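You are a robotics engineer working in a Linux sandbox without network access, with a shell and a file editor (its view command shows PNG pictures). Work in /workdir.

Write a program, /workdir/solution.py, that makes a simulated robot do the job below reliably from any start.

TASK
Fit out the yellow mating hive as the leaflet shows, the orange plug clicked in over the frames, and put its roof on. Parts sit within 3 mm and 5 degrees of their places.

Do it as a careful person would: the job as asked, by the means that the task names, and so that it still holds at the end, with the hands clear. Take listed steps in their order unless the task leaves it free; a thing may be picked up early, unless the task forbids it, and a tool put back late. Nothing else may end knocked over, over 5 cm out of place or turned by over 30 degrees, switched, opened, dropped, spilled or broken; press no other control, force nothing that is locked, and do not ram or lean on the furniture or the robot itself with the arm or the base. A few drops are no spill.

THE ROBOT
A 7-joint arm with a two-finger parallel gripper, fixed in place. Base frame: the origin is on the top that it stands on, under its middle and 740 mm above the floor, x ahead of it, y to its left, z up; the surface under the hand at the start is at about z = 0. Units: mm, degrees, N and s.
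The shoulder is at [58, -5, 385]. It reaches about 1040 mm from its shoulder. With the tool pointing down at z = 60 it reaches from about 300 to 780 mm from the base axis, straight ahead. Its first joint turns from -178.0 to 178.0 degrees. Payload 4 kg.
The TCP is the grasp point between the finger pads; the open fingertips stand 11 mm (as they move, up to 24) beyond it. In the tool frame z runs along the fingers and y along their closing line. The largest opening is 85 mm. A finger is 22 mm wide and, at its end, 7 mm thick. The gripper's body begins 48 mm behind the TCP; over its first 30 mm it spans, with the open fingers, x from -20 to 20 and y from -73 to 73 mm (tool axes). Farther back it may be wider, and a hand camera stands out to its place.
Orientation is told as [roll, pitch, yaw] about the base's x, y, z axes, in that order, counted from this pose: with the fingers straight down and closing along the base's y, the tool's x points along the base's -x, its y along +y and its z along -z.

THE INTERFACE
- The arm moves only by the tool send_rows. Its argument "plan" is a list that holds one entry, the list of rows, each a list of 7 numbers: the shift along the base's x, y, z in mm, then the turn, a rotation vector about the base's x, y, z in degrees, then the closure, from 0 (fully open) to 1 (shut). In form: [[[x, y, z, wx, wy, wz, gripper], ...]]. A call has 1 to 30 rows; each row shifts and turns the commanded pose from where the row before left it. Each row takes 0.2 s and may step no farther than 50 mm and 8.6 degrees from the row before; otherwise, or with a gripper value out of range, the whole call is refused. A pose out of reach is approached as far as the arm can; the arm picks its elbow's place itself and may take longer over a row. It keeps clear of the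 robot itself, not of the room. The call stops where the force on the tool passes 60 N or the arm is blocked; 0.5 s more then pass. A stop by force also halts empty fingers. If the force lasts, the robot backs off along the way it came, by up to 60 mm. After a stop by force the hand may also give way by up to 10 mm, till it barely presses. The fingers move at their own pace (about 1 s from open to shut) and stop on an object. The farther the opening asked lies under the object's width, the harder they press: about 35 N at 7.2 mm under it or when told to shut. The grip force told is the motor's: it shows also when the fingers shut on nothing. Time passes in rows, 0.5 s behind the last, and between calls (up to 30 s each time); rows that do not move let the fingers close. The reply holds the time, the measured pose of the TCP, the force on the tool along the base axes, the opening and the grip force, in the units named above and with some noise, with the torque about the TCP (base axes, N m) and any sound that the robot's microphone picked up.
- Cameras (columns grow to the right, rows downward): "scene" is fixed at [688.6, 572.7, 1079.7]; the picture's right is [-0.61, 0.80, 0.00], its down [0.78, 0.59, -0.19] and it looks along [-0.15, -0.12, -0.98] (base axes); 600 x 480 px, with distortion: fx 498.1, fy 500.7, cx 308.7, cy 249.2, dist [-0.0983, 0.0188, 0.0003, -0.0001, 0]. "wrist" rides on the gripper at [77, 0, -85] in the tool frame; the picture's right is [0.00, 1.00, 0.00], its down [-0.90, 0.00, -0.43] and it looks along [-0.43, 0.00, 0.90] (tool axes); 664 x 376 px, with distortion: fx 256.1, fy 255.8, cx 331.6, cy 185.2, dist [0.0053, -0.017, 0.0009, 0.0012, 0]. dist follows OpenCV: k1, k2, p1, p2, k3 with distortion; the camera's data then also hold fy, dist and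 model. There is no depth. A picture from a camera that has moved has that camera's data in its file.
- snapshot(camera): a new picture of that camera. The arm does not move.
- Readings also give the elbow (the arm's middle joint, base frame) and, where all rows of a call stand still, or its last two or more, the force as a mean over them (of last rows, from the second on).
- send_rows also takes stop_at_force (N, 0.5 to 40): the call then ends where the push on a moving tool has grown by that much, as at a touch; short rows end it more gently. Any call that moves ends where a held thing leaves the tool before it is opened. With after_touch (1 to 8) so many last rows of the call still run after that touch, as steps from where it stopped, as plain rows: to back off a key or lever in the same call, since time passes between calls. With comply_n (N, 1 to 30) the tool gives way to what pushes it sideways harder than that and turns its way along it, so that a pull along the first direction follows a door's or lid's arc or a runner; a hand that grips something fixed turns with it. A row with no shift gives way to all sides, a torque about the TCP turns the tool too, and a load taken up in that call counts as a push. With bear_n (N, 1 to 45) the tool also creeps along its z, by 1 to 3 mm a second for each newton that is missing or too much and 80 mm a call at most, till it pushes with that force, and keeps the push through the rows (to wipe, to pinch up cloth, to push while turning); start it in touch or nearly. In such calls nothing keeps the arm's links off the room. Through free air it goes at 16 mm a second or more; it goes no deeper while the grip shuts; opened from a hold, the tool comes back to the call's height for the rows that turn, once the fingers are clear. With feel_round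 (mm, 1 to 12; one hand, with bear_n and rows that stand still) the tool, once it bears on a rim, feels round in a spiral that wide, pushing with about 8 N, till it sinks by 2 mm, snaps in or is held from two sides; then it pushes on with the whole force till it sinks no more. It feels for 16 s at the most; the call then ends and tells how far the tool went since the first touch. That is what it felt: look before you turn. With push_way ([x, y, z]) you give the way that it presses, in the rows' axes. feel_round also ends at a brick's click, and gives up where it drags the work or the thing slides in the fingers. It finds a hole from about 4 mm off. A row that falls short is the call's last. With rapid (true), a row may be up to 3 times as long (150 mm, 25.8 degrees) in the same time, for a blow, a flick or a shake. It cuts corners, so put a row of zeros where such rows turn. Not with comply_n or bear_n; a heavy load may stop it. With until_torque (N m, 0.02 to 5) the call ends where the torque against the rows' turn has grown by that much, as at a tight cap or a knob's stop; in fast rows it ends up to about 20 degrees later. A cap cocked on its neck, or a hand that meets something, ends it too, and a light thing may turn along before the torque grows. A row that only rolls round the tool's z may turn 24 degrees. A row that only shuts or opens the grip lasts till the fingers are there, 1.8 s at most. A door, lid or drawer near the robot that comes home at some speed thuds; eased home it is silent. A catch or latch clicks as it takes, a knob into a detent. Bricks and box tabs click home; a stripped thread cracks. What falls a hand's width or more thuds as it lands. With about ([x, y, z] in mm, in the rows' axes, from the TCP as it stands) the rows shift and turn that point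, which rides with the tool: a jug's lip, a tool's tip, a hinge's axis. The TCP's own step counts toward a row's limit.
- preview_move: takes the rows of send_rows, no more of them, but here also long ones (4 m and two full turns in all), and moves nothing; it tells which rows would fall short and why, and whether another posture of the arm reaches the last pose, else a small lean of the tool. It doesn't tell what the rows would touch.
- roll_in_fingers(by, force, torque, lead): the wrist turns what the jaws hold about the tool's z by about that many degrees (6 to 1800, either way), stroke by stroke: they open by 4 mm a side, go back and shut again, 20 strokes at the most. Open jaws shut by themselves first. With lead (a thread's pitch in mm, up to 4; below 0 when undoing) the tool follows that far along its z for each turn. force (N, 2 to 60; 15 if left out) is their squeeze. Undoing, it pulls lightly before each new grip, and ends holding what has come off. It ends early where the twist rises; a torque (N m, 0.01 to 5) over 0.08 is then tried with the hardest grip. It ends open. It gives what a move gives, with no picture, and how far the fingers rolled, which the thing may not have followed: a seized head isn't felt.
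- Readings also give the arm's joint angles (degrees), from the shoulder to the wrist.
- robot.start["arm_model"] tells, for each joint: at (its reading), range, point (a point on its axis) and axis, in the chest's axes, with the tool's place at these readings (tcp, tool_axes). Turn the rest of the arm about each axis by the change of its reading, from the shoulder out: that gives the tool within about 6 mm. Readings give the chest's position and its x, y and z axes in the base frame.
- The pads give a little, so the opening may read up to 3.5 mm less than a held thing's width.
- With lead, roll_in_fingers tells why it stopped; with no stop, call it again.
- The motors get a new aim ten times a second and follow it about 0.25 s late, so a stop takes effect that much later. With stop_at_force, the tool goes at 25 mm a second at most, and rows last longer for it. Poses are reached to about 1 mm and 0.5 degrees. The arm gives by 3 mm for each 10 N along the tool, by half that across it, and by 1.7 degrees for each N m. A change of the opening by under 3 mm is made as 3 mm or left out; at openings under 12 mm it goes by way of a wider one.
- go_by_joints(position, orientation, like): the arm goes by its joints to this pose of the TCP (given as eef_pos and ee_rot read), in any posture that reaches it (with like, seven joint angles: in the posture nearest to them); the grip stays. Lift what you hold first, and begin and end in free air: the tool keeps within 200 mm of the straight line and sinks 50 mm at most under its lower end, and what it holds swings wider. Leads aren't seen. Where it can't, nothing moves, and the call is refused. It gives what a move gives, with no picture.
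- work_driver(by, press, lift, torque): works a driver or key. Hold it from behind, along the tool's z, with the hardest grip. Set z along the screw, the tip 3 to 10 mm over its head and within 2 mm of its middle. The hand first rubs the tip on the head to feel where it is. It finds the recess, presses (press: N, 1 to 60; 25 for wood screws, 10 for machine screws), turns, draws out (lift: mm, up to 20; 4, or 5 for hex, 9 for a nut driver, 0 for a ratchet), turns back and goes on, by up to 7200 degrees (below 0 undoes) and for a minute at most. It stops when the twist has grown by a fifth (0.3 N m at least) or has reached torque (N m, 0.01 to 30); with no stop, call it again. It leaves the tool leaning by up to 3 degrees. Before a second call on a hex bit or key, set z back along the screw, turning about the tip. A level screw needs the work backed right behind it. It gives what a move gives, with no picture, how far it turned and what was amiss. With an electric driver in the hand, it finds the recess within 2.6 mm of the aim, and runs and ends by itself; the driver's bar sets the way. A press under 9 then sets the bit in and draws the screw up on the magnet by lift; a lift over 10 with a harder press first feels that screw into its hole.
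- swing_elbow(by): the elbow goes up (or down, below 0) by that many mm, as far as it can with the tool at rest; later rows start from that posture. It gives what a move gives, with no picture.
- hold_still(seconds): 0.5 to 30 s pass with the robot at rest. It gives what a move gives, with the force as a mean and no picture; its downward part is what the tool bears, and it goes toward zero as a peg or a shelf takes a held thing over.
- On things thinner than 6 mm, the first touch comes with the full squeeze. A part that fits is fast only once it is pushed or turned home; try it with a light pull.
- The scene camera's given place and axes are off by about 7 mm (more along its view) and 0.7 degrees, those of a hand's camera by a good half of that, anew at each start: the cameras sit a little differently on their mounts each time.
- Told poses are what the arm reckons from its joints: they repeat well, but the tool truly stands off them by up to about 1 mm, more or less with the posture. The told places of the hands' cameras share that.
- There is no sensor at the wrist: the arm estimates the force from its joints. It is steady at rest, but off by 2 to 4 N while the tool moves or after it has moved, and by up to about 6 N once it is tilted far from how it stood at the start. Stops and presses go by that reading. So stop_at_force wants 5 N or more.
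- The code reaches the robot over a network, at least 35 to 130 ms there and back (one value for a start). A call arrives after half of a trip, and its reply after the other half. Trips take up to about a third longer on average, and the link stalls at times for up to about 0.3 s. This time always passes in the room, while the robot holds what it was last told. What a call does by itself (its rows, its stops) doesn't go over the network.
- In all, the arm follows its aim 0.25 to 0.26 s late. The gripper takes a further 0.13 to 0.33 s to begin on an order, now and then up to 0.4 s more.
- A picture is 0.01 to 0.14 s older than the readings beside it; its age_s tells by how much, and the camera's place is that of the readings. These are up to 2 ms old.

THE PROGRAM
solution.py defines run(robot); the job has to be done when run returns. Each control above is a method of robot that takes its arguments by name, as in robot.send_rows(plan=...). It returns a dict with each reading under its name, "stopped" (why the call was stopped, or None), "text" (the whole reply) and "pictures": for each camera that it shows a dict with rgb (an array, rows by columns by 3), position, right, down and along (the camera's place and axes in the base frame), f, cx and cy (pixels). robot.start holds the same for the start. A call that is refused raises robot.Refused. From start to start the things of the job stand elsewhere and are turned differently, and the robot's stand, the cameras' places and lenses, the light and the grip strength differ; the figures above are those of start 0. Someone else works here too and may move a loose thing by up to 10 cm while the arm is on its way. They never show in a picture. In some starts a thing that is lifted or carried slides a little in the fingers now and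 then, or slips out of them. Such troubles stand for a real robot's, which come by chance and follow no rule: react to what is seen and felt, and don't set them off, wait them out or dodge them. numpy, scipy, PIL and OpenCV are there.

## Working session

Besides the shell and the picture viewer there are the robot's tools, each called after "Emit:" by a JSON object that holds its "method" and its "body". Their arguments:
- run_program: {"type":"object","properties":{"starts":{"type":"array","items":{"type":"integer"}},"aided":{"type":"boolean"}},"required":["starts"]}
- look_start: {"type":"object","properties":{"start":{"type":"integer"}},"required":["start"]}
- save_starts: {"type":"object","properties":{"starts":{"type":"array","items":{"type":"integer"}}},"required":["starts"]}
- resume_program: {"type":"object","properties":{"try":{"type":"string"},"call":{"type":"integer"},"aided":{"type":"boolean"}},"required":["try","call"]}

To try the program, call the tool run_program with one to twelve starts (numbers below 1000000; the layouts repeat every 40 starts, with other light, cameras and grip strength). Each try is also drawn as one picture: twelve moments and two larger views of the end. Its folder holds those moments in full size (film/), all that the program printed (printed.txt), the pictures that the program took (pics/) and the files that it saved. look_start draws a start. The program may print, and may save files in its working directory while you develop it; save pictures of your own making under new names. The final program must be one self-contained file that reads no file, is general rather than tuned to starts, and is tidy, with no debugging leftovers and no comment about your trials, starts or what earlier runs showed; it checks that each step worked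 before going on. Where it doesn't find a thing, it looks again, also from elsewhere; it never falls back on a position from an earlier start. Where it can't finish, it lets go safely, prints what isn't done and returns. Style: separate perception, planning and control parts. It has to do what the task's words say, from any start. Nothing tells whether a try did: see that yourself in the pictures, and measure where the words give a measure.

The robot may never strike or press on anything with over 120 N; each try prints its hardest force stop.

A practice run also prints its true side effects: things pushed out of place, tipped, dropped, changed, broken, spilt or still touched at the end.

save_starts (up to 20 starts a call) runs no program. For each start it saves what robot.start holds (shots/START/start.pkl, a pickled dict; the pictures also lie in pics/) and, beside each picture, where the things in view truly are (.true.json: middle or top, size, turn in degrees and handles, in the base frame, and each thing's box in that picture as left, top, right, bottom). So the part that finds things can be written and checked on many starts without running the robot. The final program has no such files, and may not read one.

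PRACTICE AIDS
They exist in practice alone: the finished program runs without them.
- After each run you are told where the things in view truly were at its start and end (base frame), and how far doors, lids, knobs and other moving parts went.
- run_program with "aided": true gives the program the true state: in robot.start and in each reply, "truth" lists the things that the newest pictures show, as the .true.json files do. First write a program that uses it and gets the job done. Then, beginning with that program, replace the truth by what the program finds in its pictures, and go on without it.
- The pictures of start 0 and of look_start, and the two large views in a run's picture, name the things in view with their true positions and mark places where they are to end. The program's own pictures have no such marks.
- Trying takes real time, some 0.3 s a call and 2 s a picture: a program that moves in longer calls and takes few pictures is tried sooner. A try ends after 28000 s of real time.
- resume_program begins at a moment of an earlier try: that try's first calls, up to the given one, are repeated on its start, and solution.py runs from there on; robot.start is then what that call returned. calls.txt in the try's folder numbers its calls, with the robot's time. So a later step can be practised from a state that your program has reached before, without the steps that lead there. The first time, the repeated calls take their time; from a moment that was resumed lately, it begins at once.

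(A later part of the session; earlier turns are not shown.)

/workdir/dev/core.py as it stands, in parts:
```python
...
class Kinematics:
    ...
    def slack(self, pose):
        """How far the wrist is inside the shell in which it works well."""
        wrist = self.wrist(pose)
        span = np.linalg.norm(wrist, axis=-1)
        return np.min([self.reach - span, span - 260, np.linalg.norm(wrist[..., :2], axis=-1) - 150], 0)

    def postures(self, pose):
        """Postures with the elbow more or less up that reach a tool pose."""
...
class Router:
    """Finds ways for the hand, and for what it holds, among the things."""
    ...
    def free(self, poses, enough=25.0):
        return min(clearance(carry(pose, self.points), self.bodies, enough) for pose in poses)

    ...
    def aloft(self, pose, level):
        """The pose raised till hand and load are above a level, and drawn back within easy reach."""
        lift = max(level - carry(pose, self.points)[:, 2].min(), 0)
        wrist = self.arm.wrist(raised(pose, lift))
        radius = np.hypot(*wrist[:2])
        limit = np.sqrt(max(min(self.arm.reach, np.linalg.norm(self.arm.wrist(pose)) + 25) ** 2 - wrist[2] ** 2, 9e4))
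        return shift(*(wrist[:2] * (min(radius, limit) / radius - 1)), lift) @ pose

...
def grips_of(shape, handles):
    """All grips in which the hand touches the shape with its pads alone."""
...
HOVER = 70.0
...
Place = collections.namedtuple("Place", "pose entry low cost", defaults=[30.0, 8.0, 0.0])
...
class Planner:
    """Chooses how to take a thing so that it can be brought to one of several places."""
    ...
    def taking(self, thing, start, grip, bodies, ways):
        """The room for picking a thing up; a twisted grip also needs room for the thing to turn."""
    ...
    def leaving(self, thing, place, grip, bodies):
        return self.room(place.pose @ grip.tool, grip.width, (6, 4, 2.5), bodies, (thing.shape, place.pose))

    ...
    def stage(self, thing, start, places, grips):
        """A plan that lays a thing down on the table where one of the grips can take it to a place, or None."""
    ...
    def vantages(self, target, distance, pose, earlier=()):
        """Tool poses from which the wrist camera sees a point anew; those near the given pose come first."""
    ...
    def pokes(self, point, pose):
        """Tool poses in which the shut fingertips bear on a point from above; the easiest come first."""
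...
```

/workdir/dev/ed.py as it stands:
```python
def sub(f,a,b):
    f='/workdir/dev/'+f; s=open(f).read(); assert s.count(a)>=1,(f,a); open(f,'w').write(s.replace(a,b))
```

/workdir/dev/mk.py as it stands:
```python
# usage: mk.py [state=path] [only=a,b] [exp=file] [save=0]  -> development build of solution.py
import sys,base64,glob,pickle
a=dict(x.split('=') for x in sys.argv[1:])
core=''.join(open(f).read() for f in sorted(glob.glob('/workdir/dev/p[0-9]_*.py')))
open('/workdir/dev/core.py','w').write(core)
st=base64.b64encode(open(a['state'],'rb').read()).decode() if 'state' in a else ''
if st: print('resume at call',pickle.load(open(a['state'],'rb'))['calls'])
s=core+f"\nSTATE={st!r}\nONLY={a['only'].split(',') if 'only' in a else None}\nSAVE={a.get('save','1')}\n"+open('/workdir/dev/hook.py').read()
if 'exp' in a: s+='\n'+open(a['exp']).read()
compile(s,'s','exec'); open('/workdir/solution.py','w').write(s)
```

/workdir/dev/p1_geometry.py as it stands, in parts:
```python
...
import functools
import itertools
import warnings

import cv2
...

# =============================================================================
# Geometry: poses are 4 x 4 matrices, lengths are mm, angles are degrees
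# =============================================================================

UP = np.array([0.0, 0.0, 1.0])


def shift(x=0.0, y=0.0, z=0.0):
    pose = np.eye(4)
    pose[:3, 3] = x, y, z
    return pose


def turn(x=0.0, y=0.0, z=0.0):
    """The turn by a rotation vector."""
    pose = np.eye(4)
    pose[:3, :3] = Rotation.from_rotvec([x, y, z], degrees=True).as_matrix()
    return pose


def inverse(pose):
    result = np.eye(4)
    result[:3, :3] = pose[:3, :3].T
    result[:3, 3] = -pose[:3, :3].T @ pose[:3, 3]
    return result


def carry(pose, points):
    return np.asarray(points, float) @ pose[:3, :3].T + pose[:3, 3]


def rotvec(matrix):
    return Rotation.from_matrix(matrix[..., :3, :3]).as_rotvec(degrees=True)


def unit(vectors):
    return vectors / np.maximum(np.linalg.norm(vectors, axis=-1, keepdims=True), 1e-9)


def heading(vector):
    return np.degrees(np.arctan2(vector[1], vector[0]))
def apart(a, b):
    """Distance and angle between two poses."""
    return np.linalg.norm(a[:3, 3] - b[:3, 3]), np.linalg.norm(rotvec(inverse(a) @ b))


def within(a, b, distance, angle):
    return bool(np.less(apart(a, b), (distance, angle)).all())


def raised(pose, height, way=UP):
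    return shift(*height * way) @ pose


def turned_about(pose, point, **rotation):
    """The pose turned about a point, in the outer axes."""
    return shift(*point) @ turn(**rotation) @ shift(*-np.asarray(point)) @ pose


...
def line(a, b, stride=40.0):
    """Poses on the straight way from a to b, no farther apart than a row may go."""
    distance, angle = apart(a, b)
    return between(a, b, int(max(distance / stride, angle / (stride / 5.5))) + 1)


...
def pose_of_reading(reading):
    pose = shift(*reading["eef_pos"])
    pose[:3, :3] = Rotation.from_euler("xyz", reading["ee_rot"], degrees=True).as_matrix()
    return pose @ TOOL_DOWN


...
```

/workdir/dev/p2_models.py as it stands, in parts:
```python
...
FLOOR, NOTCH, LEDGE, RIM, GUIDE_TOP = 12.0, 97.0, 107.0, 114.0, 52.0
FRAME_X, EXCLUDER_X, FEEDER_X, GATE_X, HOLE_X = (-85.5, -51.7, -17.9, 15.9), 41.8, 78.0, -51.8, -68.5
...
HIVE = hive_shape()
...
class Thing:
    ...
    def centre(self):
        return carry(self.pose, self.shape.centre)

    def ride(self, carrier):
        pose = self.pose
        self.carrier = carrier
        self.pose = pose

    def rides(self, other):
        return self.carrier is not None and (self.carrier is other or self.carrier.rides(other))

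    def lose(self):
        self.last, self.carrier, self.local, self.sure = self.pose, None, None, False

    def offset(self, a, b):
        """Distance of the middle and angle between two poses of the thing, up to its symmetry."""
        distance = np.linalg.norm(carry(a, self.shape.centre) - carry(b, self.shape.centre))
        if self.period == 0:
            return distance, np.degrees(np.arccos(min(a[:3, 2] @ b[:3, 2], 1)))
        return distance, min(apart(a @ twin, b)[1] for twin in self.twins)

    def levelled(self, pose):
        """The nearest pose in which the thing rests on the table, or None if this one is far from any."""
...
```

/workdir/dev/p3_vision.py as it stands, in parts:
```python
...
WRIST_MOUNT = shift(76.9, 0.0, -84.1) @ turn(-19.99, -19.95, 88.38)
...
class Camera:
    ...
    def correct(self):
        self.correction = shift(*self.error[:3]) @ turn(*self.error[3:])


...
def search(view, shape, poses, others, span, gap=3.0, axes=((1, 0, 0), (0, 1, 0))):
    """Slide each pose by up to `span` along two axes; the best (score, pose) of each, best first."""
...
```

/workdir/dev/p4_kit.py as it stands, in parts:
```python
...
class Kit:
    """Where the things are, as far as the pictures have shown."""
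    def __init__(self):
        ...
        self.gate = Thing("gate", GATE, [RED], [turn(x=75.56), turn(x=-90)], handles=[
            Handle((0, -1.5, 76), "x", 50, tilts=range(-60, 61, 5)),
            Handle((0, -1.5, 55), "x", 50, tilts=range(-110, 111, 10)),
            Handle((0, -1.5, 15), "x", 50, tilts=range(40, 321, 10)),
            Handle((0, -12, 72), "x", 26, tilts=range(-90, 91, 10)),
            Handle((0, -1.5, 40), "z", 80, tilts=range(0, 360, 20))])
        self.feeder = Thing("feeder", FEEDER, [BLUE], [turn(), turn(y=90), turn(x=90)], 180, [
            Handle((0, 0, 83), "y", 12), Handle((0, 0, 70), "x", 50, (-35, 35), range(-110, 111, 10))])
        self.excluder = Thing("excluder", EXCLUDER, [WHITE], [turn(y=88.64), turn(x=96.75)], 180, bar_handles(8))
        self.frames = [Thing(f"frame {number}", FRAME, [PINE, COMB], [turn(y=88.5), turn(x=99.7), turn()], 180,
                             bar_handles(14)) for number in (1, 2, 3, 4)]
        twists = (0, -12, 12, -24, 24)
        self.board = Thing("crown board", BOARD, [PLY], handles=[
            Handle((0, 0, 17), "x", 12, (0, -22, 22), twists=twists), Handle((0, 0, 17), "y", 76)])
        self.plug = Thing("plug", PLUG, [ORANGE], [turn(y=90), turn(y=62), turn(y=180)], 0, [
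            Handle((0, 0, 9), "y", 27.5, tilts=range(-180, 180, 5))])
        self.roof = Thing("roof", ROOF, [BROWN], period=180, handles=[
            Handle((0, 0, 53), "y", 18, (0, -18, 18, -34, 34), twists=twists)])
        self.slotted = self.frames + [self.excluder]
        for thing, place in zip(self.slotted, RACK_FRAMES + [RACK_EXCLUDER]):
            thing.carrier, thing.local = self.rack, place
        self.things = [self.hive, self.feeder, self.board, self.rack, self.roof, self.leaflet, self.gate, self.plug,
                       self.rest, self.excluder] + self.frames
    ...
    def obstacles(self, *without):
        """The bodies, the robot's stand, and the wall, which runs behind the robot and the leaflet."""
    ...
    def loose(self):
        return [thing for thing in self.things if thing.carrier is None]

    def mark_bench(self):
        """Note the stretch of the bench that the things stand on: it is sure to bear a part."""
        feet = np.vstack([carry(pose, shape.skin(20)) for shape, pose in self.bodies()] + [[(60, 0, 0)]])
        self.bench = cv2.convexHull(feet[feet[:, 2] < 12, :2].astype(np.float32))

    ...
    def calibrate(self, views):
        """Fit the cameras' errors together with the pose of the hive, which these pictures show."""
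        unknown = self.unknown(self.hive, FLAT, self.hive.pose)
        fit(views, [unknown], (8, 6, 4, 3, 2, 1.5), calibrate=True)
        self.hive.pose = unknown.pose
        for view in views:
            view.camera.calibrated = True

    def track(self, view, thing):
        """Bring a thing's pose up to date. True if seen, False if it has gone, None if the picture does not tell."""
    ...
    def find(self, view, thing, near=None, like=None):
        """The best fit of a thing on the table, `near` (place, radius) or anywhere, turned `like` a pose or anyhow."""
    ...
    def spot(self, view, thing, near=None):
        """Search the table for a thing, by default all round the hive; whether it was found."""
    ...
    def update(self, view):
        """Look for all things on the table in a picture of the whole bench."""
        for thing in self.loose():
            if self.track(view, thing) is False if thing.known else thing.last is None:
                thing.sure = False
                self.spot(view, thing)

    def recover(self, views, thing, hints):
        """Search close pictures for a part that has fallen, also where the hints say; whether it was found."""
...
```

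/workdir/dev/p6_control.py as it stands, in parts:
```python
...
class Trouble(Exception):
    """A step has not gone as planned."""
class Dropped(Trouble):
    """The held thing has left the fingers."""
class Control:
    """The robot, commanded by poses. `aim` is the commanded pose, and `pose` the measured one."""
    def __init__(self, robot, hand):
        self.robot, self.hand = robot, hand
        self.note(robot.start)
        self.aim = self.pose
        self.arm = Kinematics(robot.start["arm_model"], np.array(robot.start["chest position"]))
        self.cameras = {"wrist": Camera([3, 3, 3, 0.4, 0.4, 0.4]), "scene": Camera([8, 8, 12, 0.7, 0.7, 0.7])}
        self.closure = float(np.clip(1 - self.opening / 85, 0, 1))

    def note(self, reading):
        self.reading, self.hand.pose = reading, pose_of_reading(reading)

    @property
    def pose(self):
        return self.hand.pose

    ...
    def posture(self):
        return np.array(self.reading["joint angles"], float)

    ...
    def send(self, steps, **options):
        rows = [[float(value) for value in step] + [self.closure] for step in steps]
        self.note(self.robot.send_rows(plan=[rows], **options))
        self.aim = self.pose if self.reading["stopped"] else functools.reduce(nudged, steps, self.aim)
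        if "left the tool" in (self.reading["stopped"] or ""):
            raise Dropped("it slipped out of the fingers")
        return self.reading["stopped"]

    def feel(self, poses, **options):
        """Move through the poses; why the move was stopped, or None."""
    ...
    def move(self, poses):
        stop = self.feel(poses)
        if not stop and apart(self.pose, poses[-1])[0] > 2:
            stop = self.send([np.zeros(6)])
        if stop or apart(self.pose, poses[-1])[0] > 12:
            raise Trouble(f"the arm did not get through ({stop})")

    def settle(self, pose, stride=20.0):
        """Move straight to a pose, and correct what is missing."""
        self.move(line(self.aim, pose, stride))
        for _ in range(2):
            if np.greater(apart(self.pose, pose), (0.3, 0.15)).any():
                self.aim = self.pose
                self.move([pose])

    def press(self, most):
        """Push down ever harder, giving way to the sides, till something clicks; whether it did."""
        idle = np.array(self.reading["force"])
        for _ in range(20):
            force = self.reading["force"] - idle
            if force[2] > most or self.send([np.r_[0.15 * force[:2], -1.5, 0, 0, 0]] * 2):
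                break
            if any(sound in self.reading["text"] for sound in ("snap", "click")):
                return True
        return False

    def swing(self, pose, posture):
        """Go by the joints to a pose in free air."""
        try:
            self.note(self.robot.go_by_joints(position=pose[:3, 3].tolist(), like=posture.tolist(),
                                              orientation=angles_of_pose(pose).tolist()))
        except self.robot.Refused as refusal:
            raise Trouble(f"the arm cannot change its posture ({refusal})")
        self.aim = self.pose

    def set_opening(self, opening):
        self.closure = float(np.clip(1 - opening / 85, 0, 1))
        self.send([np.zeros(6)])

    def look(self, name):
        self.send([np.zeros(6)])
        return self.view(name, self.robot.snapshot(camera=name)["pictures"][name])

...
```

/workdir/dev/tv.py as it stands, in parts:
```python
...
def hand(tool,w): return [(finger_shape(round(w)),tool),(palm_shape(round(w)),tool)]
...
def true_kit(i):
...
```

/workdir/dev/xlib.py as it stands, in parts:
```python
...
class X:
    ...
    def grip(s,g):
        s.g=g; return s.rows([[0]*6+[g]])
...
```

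```bash
cd /workdir/dev; python - <<'E'
from ed import sub
sub('p4_kit.py','turn(x=96.75)','turn(x=83.25)'); sub('p4_kit.py','turn(x=99.7)','turn(x=80.3)'); sub('p4_kit.py','turn(y=62)','turn(y=62.6)')
sub('p6_control.py','''        self.robot, self.hand = robot, hand
''','''        self.robot, self.hand, self.clicked = robot, hand, False
''')
sub('p6_control.py','''        self.reading, self.hand.pose = reading, pose_of_reading(reading)
''','''        self.reading, self.hand.pose = reading, pose_of_reading(reading)
        self.clicked |= bool(re.search(r"heard:.*(snap|click)", reading.get("text") or ""))
''')
sub('p1_geometry.py','import itertools\n','import itertools\nimport re\n')
s=open('p6_control.py').read()
a=s.index('    def press('); b=s.index('    def swing(')
s=s[:a]+'''    def press(self, most):
        """Push down ever harder, giving way to the sides, till something clicks or the force is reached."""
        idle, self.clicked = np.array(self.reading["force"]), False
        for _ in range(20):
            force = self.reading["force"] - idle
            if self.clicked or force[2] > most or self.send([np.r_[0.15 * force[:2], -1.5, 0, 0, 0]] * 2):
                break

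'''+s[b:]
s=s.replace('if np.greater(apart(self.pose, pose), (0.3, 0.15)).any():','if not within(self.pose, pose, 0.3, 0.15):')
open('p6_control.py','w').write(s)
open('p7_job.py','w').write('''

# =============================================================================
# The job: looking, taking, placing, and the steps of the leaflet
# =============================================================================

HANG, ROOF_SEAT = 107.8, 101.5  # heights in the hive of the frames' tops and of the roof's lower edge
TOLERANCE = 2.7, 4.2

# A part, the thing that takes it, its seat there, and the places relative to that thing at which it may be let go.
# The first look at the two is taken from one of the `peeks`: steps to the side, along the closing line and along
# the base's y. `sight` tells whether the wrist camera, at a point in the part's frame, sees the part go in.
Fitting = collections.namedtuple("Fitting", "thing base seat places peeks sight",
                                 defaults=[[(0, 0)], lambda camera: True])


def fittings_of(kit):
    """The leaflet's steps."""
    def either_way(thing, seat, entry, low, **more):
        return Fitting(thing, kit.hive, seat, [Place(seat @ twin, entry, low) for twin in thing.twins], **more)

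    # The gate is let go with its foot against the wall, a little way into its guides, and slides home.
    slots = [Place(shift(GATE_X, -74.2, GUIDE_TOP - depth) @ turn(x=np.degrees(0.8 / depth)),
                   RIM + 11 - GUIDE_TOP + depth, depth + 7, 12 / depth) for depth in (22, 17, 13, 10, 7)]
    hole = shift(HOLE_X, 0, 6)
    return [
        Fitting(kit.gate, kit.hive, shift(GATE_X, -74.7, FLOOR), slots, [(0, -8)], lambda camera: camera[1] < -8),
        either_way(kit.feeder, shift(FEEDER_X, 0, FLOOR), 116, 85),
        either_way(kit.excluder, shift(EXCLUDER_X, 0, HANG), 114, 21),
        *[either_way(frame, shift(x, 0, HANG), 105, 21) for frame, x in zip(kit.frames[::-1], FRAME_X[::-1])],
        either_way(kit.board, shift(z=HANG), 25, 11, peeks=[(-50, 0), (50, 0)]),
        Fitting(kit.plug, kit.board, hole, [Place(hole @ turn(z=yaw), 34, 23) for yaw in range(0, 360, 30)],
                [(-45, 0), (45, 0)], lambda camera: camera[2] > 60),
        either_way(kit.roof, shift(z=ROOF_SEAT), 45, 36, peeks=[(-130, 0), (130, 0)])]


class Worker:
    def __init__(self, robot):
        self.kit = Kit()
        self.control = Control(robot, self.kit.hand)
        self.planner = Planner(self.control.arm, self.kit)
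        self.held, self.plan, self.hints = None, None, {}

    # ---- getting about

    def router(self):
        load = self.held and (self.held.shape, self.held.local)
        return Router(self.control.arm, self.kit.obstacles(self.kit.hand), min(self.control.opening, 85), load)

    def follow(self, route):
        for leg in route[1]:
            if apart(self.control.pose, leg[-1])[0] > 1 or len(leg) > 1:
                self.control.move(leg)

    def travel(self, end, onward=()):
        """Go through free air to a pose, in a posture from which the arm can follow the poses onward."""
        control, router = self.control, self.router()
        route = router.route(control.posture[None], control.pose, end, onward)
        if route is None:
            hub = router.hub(end)
            route = router.route(control.arm.postures(hub), hub, end, onward)
            away = router.route(control.posture[None], control.pose, router.hub(control.pose))
            if route is None or away is None:
                raise Trouble("there is no free way")
            self.follow(away)
            control.swing(hub, route[2])
        self.follow(route)

    def travel_to_any(self, poses, depth=0.0):
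        """Go to one of the first poses, if possible without a change of posture; the arm can go down from it."""
        control, router = self.control, self.router()
        if not poses:
            raise Trouble("the place is out of reach")
        routes = (router.route(control.posture[None], control.pose, pose, [raised(pose, -depth)]) for pose in poses[:8])
        route = next((route for route in routes if route), None)
        if route:
            self.follow(route)
        else:
            self.travel(poses[0], [raised(poses[0], -depth)])

    # ---- looking

    def visit(self, target, distance, earlier=()):
        """Take a picture of a point with the wrist camera, from elsewhere than the earlier ones."""
        self.travel_to_any(self.planner.vantages(target, distance, self.control.pose, [view.tool for view in earlier]))
        return self.control.look("wrist")

    def survey(self):
        """Find the things, and calibrate both cameras on the hive."""
        kit, control = self.kit, self.control
        scene = control.view("scene", control.robot.start["pictures"]["scene"])
        kit.update(scene)
        for side in (0, 35, 70):
            if not kit.hive.known:
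                control.move([turned_about(raised(control.pose, 40), control.arm.shoulder, z=-10 - side)])
                scene = control.look("scene")
                kit.update(scene)
        if not kit.hive.known:
            raise Trouble("the hive is not to be seen")
        told, views = kit.hive.pose, []
        for distance in (300, 240, 240):
            views.append(self.visit(kit.hive.centre, distance, views))
            kit.track(views[-1], kit.hive)
        if apart(told, kit.hive.pose)[0] < 35:
            scene.camera.error[:3] = scene.pose[:3, :3].T @ (kit.hive.centre - carry(told, HIVE.centre))
            scene.camera.correct()
        else:
            scene = control.look("scene")
        kit.calibrate([scene] + views)
        for thing in kit.loose()[1:]:
            if thing.known:
                thing.pose = kit.hive.pose @ inverse(told) @ thing.pose
        kit.update(scene)
        kit.update(control.look("scene"))
        for thing in kit.loose():
            if not thing.known and thing is not kit.rest:
                self.hunt(thing)
        kit.mark_bench()

    def review(self, view, centre):
        """Bring what stands near a point up to date."""
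        for thing in self.kit.things:
            if thing.known and thing is not self.held and not thing.rides(self.kit.hive) \\
                    and thing.shape.distance(carry(inverse(thing.pose), [centre]))[0] < 90:
                if self.kit.track(view, thing) is False:
                    self.doubt(thing)

    def doubt(self, thing):
        """Note that a thing is not where it was thought to be."""
        thing.sure = False
        if thing.carrier is not None or thing.levelled(thing.pose) is None:
            self.hints.setdefault(thing, []).append(thing.pose)
            thing.lose()

    def inspect(self, thing):
        """Find a thing on the table in a close picture, or lose it."""
        views = []
        while len(views) < 2 and not thing.sure:
            views.append(self.visit(thing.centre, 170 + thing.shape.radius, views))
            like = thing.levelled(thing.pose) if thing is self.kit.hive else None
            found = self.kit.find(views[-1], thing, (thing.centre[:2], 130), like)
            if found.share > 0.5:
                thing.pose, thing.sure = found.pose, True
                self.review(views[-1], thing.centre)
        if not thing.sure:
            thing.lose()

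    def hunt(self, thing):
        """Look for a lost thing: round its last place, in the scene camera's picture, then all over the bench."""
        kit, views = self.kit, []
        while thing.last is not None and len(views) < 3:
            views.append(self.visit(np.r_[carry(thing.last, thing.shape.centre)[:2], 50], 280, views))
            if len(views) > 1 and kit.recover(views, thing, self.hints.get(thing, [])):
                return self.review(views[-1], thing.centre)
        middle = kit.hive.pose if kit.hive.known else kit.hive.last
        way = unit(middle[:3, 3] * (1, 1, 0))
        for back, aside in ((None, None), (250, 200), (250, -200), (0, 250), (-150, 0), (0, -250)):
            if back is None:
                kit.spot(self.control.look("scene"), thing)
            else:
                site = middle[:3, 3] - back * way + aside * np.cross(UP, way)
                kit.spot(self.visit(site, 430), thing, (site[:2], 380))
            if thing.known:
                self.inspect(thing)
            if thing.known:
                return None

    def locate(self, thing):
        """Make sure of where a part is, and of what is round it."""
        kit = self.kit
        kit.update(self.control.look("scene"))
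        for other in dict.fromkeys([thing.carrier or thing, kit.hive] + kit.things):
            needed = other in (thing.carrier or thing, kit.hive)
            if needed and other.known and not other.sure:
                self.inspect(other)
            if not other.known and other.carrier is None and (needed or other.last is not None):
                self.hunt(other)
                other.last = other.last if needed else None
        if not thing.known or not kit.hive.known:
            raise Trouble(f"the {(thing if kit.hive.known else kit.hive).name} is not to be seen")

    def seated(self, fitting):
        thing, base = fitting.thing, fitting.base
        return thing.known and thing.sure and base.known \\
            and np.less(thing.offset(thing.pose, base.pose @ fitting.seat), TOLERANCE).all()

    def verify(self, *fittings):
        """Measure parts that should be in their seats, looking from elsewhere where they do not seem to be."""
        kit, views = self.kit, []
        target = np.mean([carry(fitting.base.pose @ fitting.seat, fitting.thing.shape.centre) for fitting in fittings], 0)
        for fitting in fittings:
            fitting.thing.sure = False
        for number in range(3):
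            open_ones = [fitting for fitting in fittings if not self.seated(fitting)]
            if not open_ones:
                return
            views.append(self.visit(target, 230, views) if number or len(fittings) > 1 else self.control.look("wrist"))
            if kit.track(views[-1], kit.hive) is not False:
                for fitting in open_ones:
                    for thing in dict.fromkeys([fitting.base, fitting.thing]).keys() - {kit.hive}:
                        kit.track(views[-1], thing)
        for fitting in fittings:
            if not fitting.thing.sure:
                self.doubt(fitting.thing)

    # ---- taking and placing

    def choose(self, fitting):
        """A plan that takes a part to its seat, or else to the table; with the place in the base's frame, or None."""
        thing, base = fitting.thing, fitting.base
        places = [place._replace(pose=base.pose @ place.pose) for place in fitting.places]
        grips = [grip for grip in grips_of(thing.shape, thing.handles) if fitting.sight((grip.tool @ WRIST_MOUNT)[:3, 3])]
        plan = self.planner.plan(thing, thing.pose, places, grips)
        if plan is not None:
            return plan, inverse(base.pose) @ plan.place.pose
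        plan = self.planner.stage(thing, thing.pose, places, grips)
        if plan is None:
            raise Trouble(f"the {thing.name} cannot be brought to its place")
        return plan, None

    def take(self, thing, plan):
        """Pick a thing up; whether it was still where the plan has it."""
        kit, control, way = self.kit, self.control, plan.taking.way
        tool = plan.start @ plan.grip.before
        control.set_opening(plan.taking.opening)
        self.travel(raised(tool, HOVER, way), [tool, raised(tool, HOVER, way)] + plan.onward)
        before = [(other, other.pose) for other in kit.things if other.known]
        self.review(control.look("wrist"), thing.centre)
        if not (thing.carrier or thing).sure \\
                or not all(other.known and within(other.pose, pose, 8, 6) for other, pose in before):
            return False
        tool = thing.pose @ plan.grip.before
        control.settle(raised(tool, 35, way))
        if not control.feel(line(control.pose, tool, 5), stop_at_force=8):
            control.settle(tool)
        if within(control.pose, tool, 3, 3):
            control.set_opening(0)
            if -4.5 < control.opening - plan.grip.width < 2.5:
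                self.held, self.plan, self.hints[thing] = thing, plan._replace(start=thing.pose), [thing.pose]
                thing.carrier, thing.local = kit.hand, inverse(plan.grip.tool)
                control.move(line(control.pose, raised(tool, 30, way), 10) + [raised(tool, HOVER, way)])
                return True
            control.set_opening(plan.taking.opening)
        control.move(line(control.pose, raised(control.pose, HOVER, way), 15))
        self.doubt(thing)
        raise Trouble(f"the {thing.name} could not be gripped")

    def gauge(self, base=None):
        """Measure the held part and the thing that takes it in one picture; what `track` says of that thing."""
        view = self.control.look("wrist")
        if not self.kit.gauge(view, self.held) and self.control.opening < max(self.plan.grip.width - 5, 1):
            raise Dropped(f"the {self.held.name} is no longer in the fingers")
        if base is None:
            return None
        seen = self.kit.track(view, self.kit.hive)
        return seen if base is self.kit.hive or seen is False else self.kit.track(view, base)

    def let_go(self, opening, carrier, way=UP):
        control = self.control
        control.set_opening(opening)
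        self.held.ride(carrier)
        self.held.sure, self.held = False, None
        control.move(line(control.pose, raised(control.pose, 20, way), 7) + [raised(control.pose, HOVER, way)])

    def lay_down(self, pose, opening, way=UP):
        """Set the held thing down in a pose."""
        control, thing = self.control, self.held
        self.travel(raised(pose, 30, way) @ inverse(thing.local), [pose @ inverse(thing.local)])
        self.gauge()
        tool = pose @ inverse(thing.local)
        control.settle(raised(tool, 30, way))
        if not control.feel(line(control.pose, raised(tool, 6, way), 4), stop_at_force=8):
            control.feel(line(control.pose, raised(tool, -1.5), 1.5), stop_at_force=6)
        self.let_go(opening, None, way)
        if within(thing.pose, pose, 5, 5):
            thing.pose = pose
        if thing.levelled(thing.pose) is None:
            self.doubt(thing)

    def insert(self, fitting, local):
        """Lower the held part to a pose in the base's frame, measuring both on the way, and let it go."""
        kit, control, thing, base, place = self.kit, self.control, self.held, fitting.base, self.plan.place
        bearing = base.pose[:3, 1] * 1.5 * (thing is kit.gate)

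        def tool(height, aside=np.zeros(3)):
            return shift(*aside) @ raised(base.pose @ local, height) @ inverse(thing.local)

        def peek():
            router, across = self.router(), unit(tool(0)[:3, 1] * (1, 1, 0))
            poses = [tool(place.entry, a * across + b * base.pose[:3, 1]) for a, b in fitting.peeks]
            return max(poses, key=lambda pose: min(control.arm.slack(pose), 4 * router.free([pose])))

        for _ in range(5):
            aim = tool(0)
            if within(control.pose, peek(), 15, 8):
                control.settle(peek())
            else:
                self.travel(peek(), [tool(place.low), aim])
            if not self.gauge(base):
                control.move([self.router().aloft(control.pose, 230)])
                kit.update(control.look("scene"))
                kit.track(self.visit(kit.hive.centre, 330), kit.hive)
            elif within(tool(0), aim, 4, 2.5):
                break
        else:
            raise Trouble(f"the {base.name} is not to be seen under the {thing.name}")
        control.settle(peek())
        for _ in range(4):
            if not control.feel(line(control.pose, tool(place.low), 5), stop_at_force=8):
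                self.gauge(base)
                control.settle(tool(place.low))
                control.feel([tool(place.low - 4, bearing)] * bool(bearing.any()) +
                             line(tool(place.low - 4, bearing), tool(-1.5, bearing), 1.5), stop_at_force=7)
                self.gauge(base)
                missing = (inverse(base.pose @ local) @ thing.pose)[:3, 3]
                if np.hypot(*missing[:2]) < 2.5 and missing[2] < 3.5 and apart(control.pose, tool(0))[1] < 4:
                    self.let_go(self.plan.leaving.opening, base)
                    self.hints[thing] = [thing.pose, base.pose @ fitting.seat]
                    thing.local = min((fitting.seat @ twin for twin in thing.twins), key=lambda seat: apart(seat, local)[1])
                    return
            control.move([raised(control.pose, 12)])
            self.gauge(base)
            control.settle(tool(max((control.pose - tool(0))[2, 3], place.low)))
        raise Trouble(f"the {thing.name} does not go in")

    def regain(self, trouble):
        """Get the hand empty and clear after a trouble."""
        control, thing = self.control, self.held
        try:
            if thing is not None and not isinstance(trouble, Dropped):
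                control.feel([self.router().aloft(control.pose, 137)], stop_at_force=15)
                self.lay_down(self.plan.start, self.plan.taking.opening, self.plan.taking.way)
        except Dropped:
            pass
        except Trouble:
            control.feel([raised(control.pose, -thing.centre[2])], stop_at_force=6)
            control.set_opening(self.plan.taking.opening)
        if self.held is not None:
            self.held = None
            self.doubt(thing)
        control.feel([self.router().aloft(control.pose, 150)])

    # ---- the steps

    def fit_part(self, fitting):
        """Bring a part into its seat, starting afresh after each trouble."""
        thing, trouble = fitting.thing, Trouble(f"the {fitting.thing.name} does not stay in its place")
        for _ in range(12):
            try:
                if not self.seated(fitting):
                    self.locate(thing)
                if self.seated(fitting):
                    return thing.ride(fitting.base)
                plan, local = self.choose(fitting)
                if not self.take(thing, plan):
                    continue
                if local is None:
                    self.lay_down(plan.place.pose, plan.leaving.opening)
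                else:
                    self.insert(fitting, local)
                    self.verify(fitting)
            except Trouble as error:
                trouble = error
                self.regain(error)
        raise trouble

    def press_plug(self):
        """Press on the plug's head with the shut fingertips; whether it is home."""
        plug, control = self.kit.plug, self.control
        control.set_opening(0)
        self.travel_to_any([raised(tool, 40) for tool in self.planner.pokes(carry(plug.pose, (0, 0, 16)), control.pose)], 45)
        tool = raised(control.aim, -40)
        control.settle(raised(tool, 10))
        control.feel(line(control.pose, raised(tool, -4), 1.5), stop_at_force=6)
        control.press(52)
        control.move([raised(tool, 70)])
        control.set_opening(60)
        return control.clicked

    def fit_plug(self, fitting):
        for _ in range(3):
            self.control.clicked = False
            self.fit_part(fitting)
            clicked = self.control.clicked
            clicked |= self.press_plug()
            self.verify(fitting)
            if clicked and self.seated(fitting):
                return
        raise Trouble("the plug does not click in")

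    def recheck(self, fittings):
        """Before the hive is covered, put right what has been disturbed in it."""
        self.verify(*fittings)
        for fitting in fittings:
            self.fit_part(fitting)

    def withdraw(self):
        self.control.feel([self.router().aloft(self.control.pose, 260)])

    def steps(self):
        gate, *inner, board, plug, roof = fittings_of(self.kit)
        steps = [("survey", self.survey)]
        steps += [(fitting.thing.name, functools.partial(self.fit_part, fitting)) for fitting in [gate] + inner]
        return steps + [("check of the inside", functools.partial(self.recheck, inner)),
                        ("crown board", functools.partial(self.fit_part, board)),
                        ("plug", functools.partial(self.fit_plug, plug)),
                        ("roof", functools.partial(self.fit_part, roof))]


def run(robot):
    worker = Worker(robot)
    steps = worker.steps()
    for number, (_, step) in enumerate(steps):
        try:
            step()
        except Trouble as trouble:
            print(f"Stopped: {trouble}. Not done: {', '.join(name for name, _ in steps[number:])}.")
            break
    worker.withdraw()
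''')
E
cat > t10.py <<'E'
from tv import *
for i in map(int,sys.argv[1:]):
    k,K,r=true_kit(i); k.mark_bench(); pl=Planner(K,k); out=f'{i:2d}'; t0=time.time()
    w=Worker.__new__(Worker); w.kit=k; w.planner=pl
    for f in fittings_of(k):
        t=f.thing
        if t.known:
            t1=time.time()
            try:
                p,l=w.choose(f)
                if l is None: out+=f' |{t.name[:2]} staged {p.cost:3.1f} {apart(p.start,p.place.pose)[0]:.0f}mm {apart(p.start,p.place.pose)[1]:.0f}d {time.time()-t1:.0f}s'
                elif p.grip.twist or p.taking.way[:2].any() or not p.onward or p.cost>8: out+=f' |{t.name[:2]} {p.cost:.1f}'
                out+=(f' tw{p.grip.twist}' if p.grip.twist else '')+(' slant' if p.taking.way[:2].any() else '')+('' if p.onward else ' SWING')+(' Z' if p.grip.width==80 else '')
            except Trouble: out+=f' |{t.name} NONE {time.time()-t1:.0f}s'
        t.carrier=None; t.pose=f.base.pose@f.seat
    print(out,f'[{time.time()-t0:.0f}s]',flush=True)
E
python mk.py; time ./par.sh t10.py
```

```text
Traceback (most recent call last):
  File "/workdir/dev/t10.py", line 10, in <module>
    p,l=w.choose(f)
        ~~~~~~~~^^^
  File "/workdir/dev/core.py", line 1647, in choose
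    plan = self.planner.stage(thing, thing.pose, places, grips)
  File "/workdir/dev/core.py", line 1269, in stage
    givers = self.givers(thing, places, grips)
  File "/workdir/dev/core.py", line 1265, in givers
    return self.spread([grip for grip in grips if not grip.twist], places[0].pose, rate)
           ~~~~~~~~~~~^^^^^^^^^^^^^^^^^^^^^^^^^^^^^^^^^^^^^^^^^^^^^^^^^^^^^^^^^^^^^^^^^^
  File "/workdir/dev/core.py", line 1242, in spread
    cost = grip.cost + rate(grip)
                       ~~~~^^^^^^
  File "/workdir/dev/core.py", line 1264, in rate
    return next((cost for cost in costs if cost < np.inf), np.inf)
  File "/workdir/dev/core.py", line 1264, in <genexpr>
    return next((cost for cost in costs if cost < np.inf), np.inf)
                                  ^^^^^
  File "/workdir/dev/core.py", line 1263, in <genexpr>
    for i in np.argsort(costs)[:5] if costs[i] < np.inf)
                                      ~~~~~^^^
TypeError: 'generator' object is not subscriptable
Traceback (most recent call last):
  File "/workdir/dev/t10.py", line 10, in <module>
    p,l=w.choose(f)
        ~~~~~~~~^^^
  File "/workdir/dev/core.py", line 1647, in choose
    plan = self.planner.stage(thing, thing.pose, places, grips)
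  File "/workdir/dev/core.py", line 1269, in stage
    givers = self.givers(thing, places, grips)
  File "/workdir/dev/core.py", line 1265, in givers
    return self.spread([grip for grip in grips if not grip.twist], places[0].pose, rate)
           ~~~~~~~~~~~^^^^^^^^^^^^^^^^^^^^^^^^^^^^^^^^^^^^^^^^^^^^^^^^^^^^^^^^^^^^^^^^^^
  File "/workdir/dev/core.py", line 1242, in spread
    cost = grip.cost + rate(grip)
                       ~~~~^^^^^^
  File "/workdir/dev/core.py", line 1264, in rate
    return next((cost for cost in costs if cost < np.inf), np.inf)
  File "/workdir/dev/core.py", line 1264, in <genexpr>
    return next((cost for cost in costs if cost < np.inf), np.inf)
                                  ^^^^^
  File "/workdir/dev/core.py", line 1263, in <genexpr>
    for i in np.argsort(costs)[:5] if costs[i] < np.inf)
                                      ~~~~~^^^
TypeError: 'generator' object is not subscriptable
real	0m21.942s
user	0m23.333s
sys	0m0.176s
```

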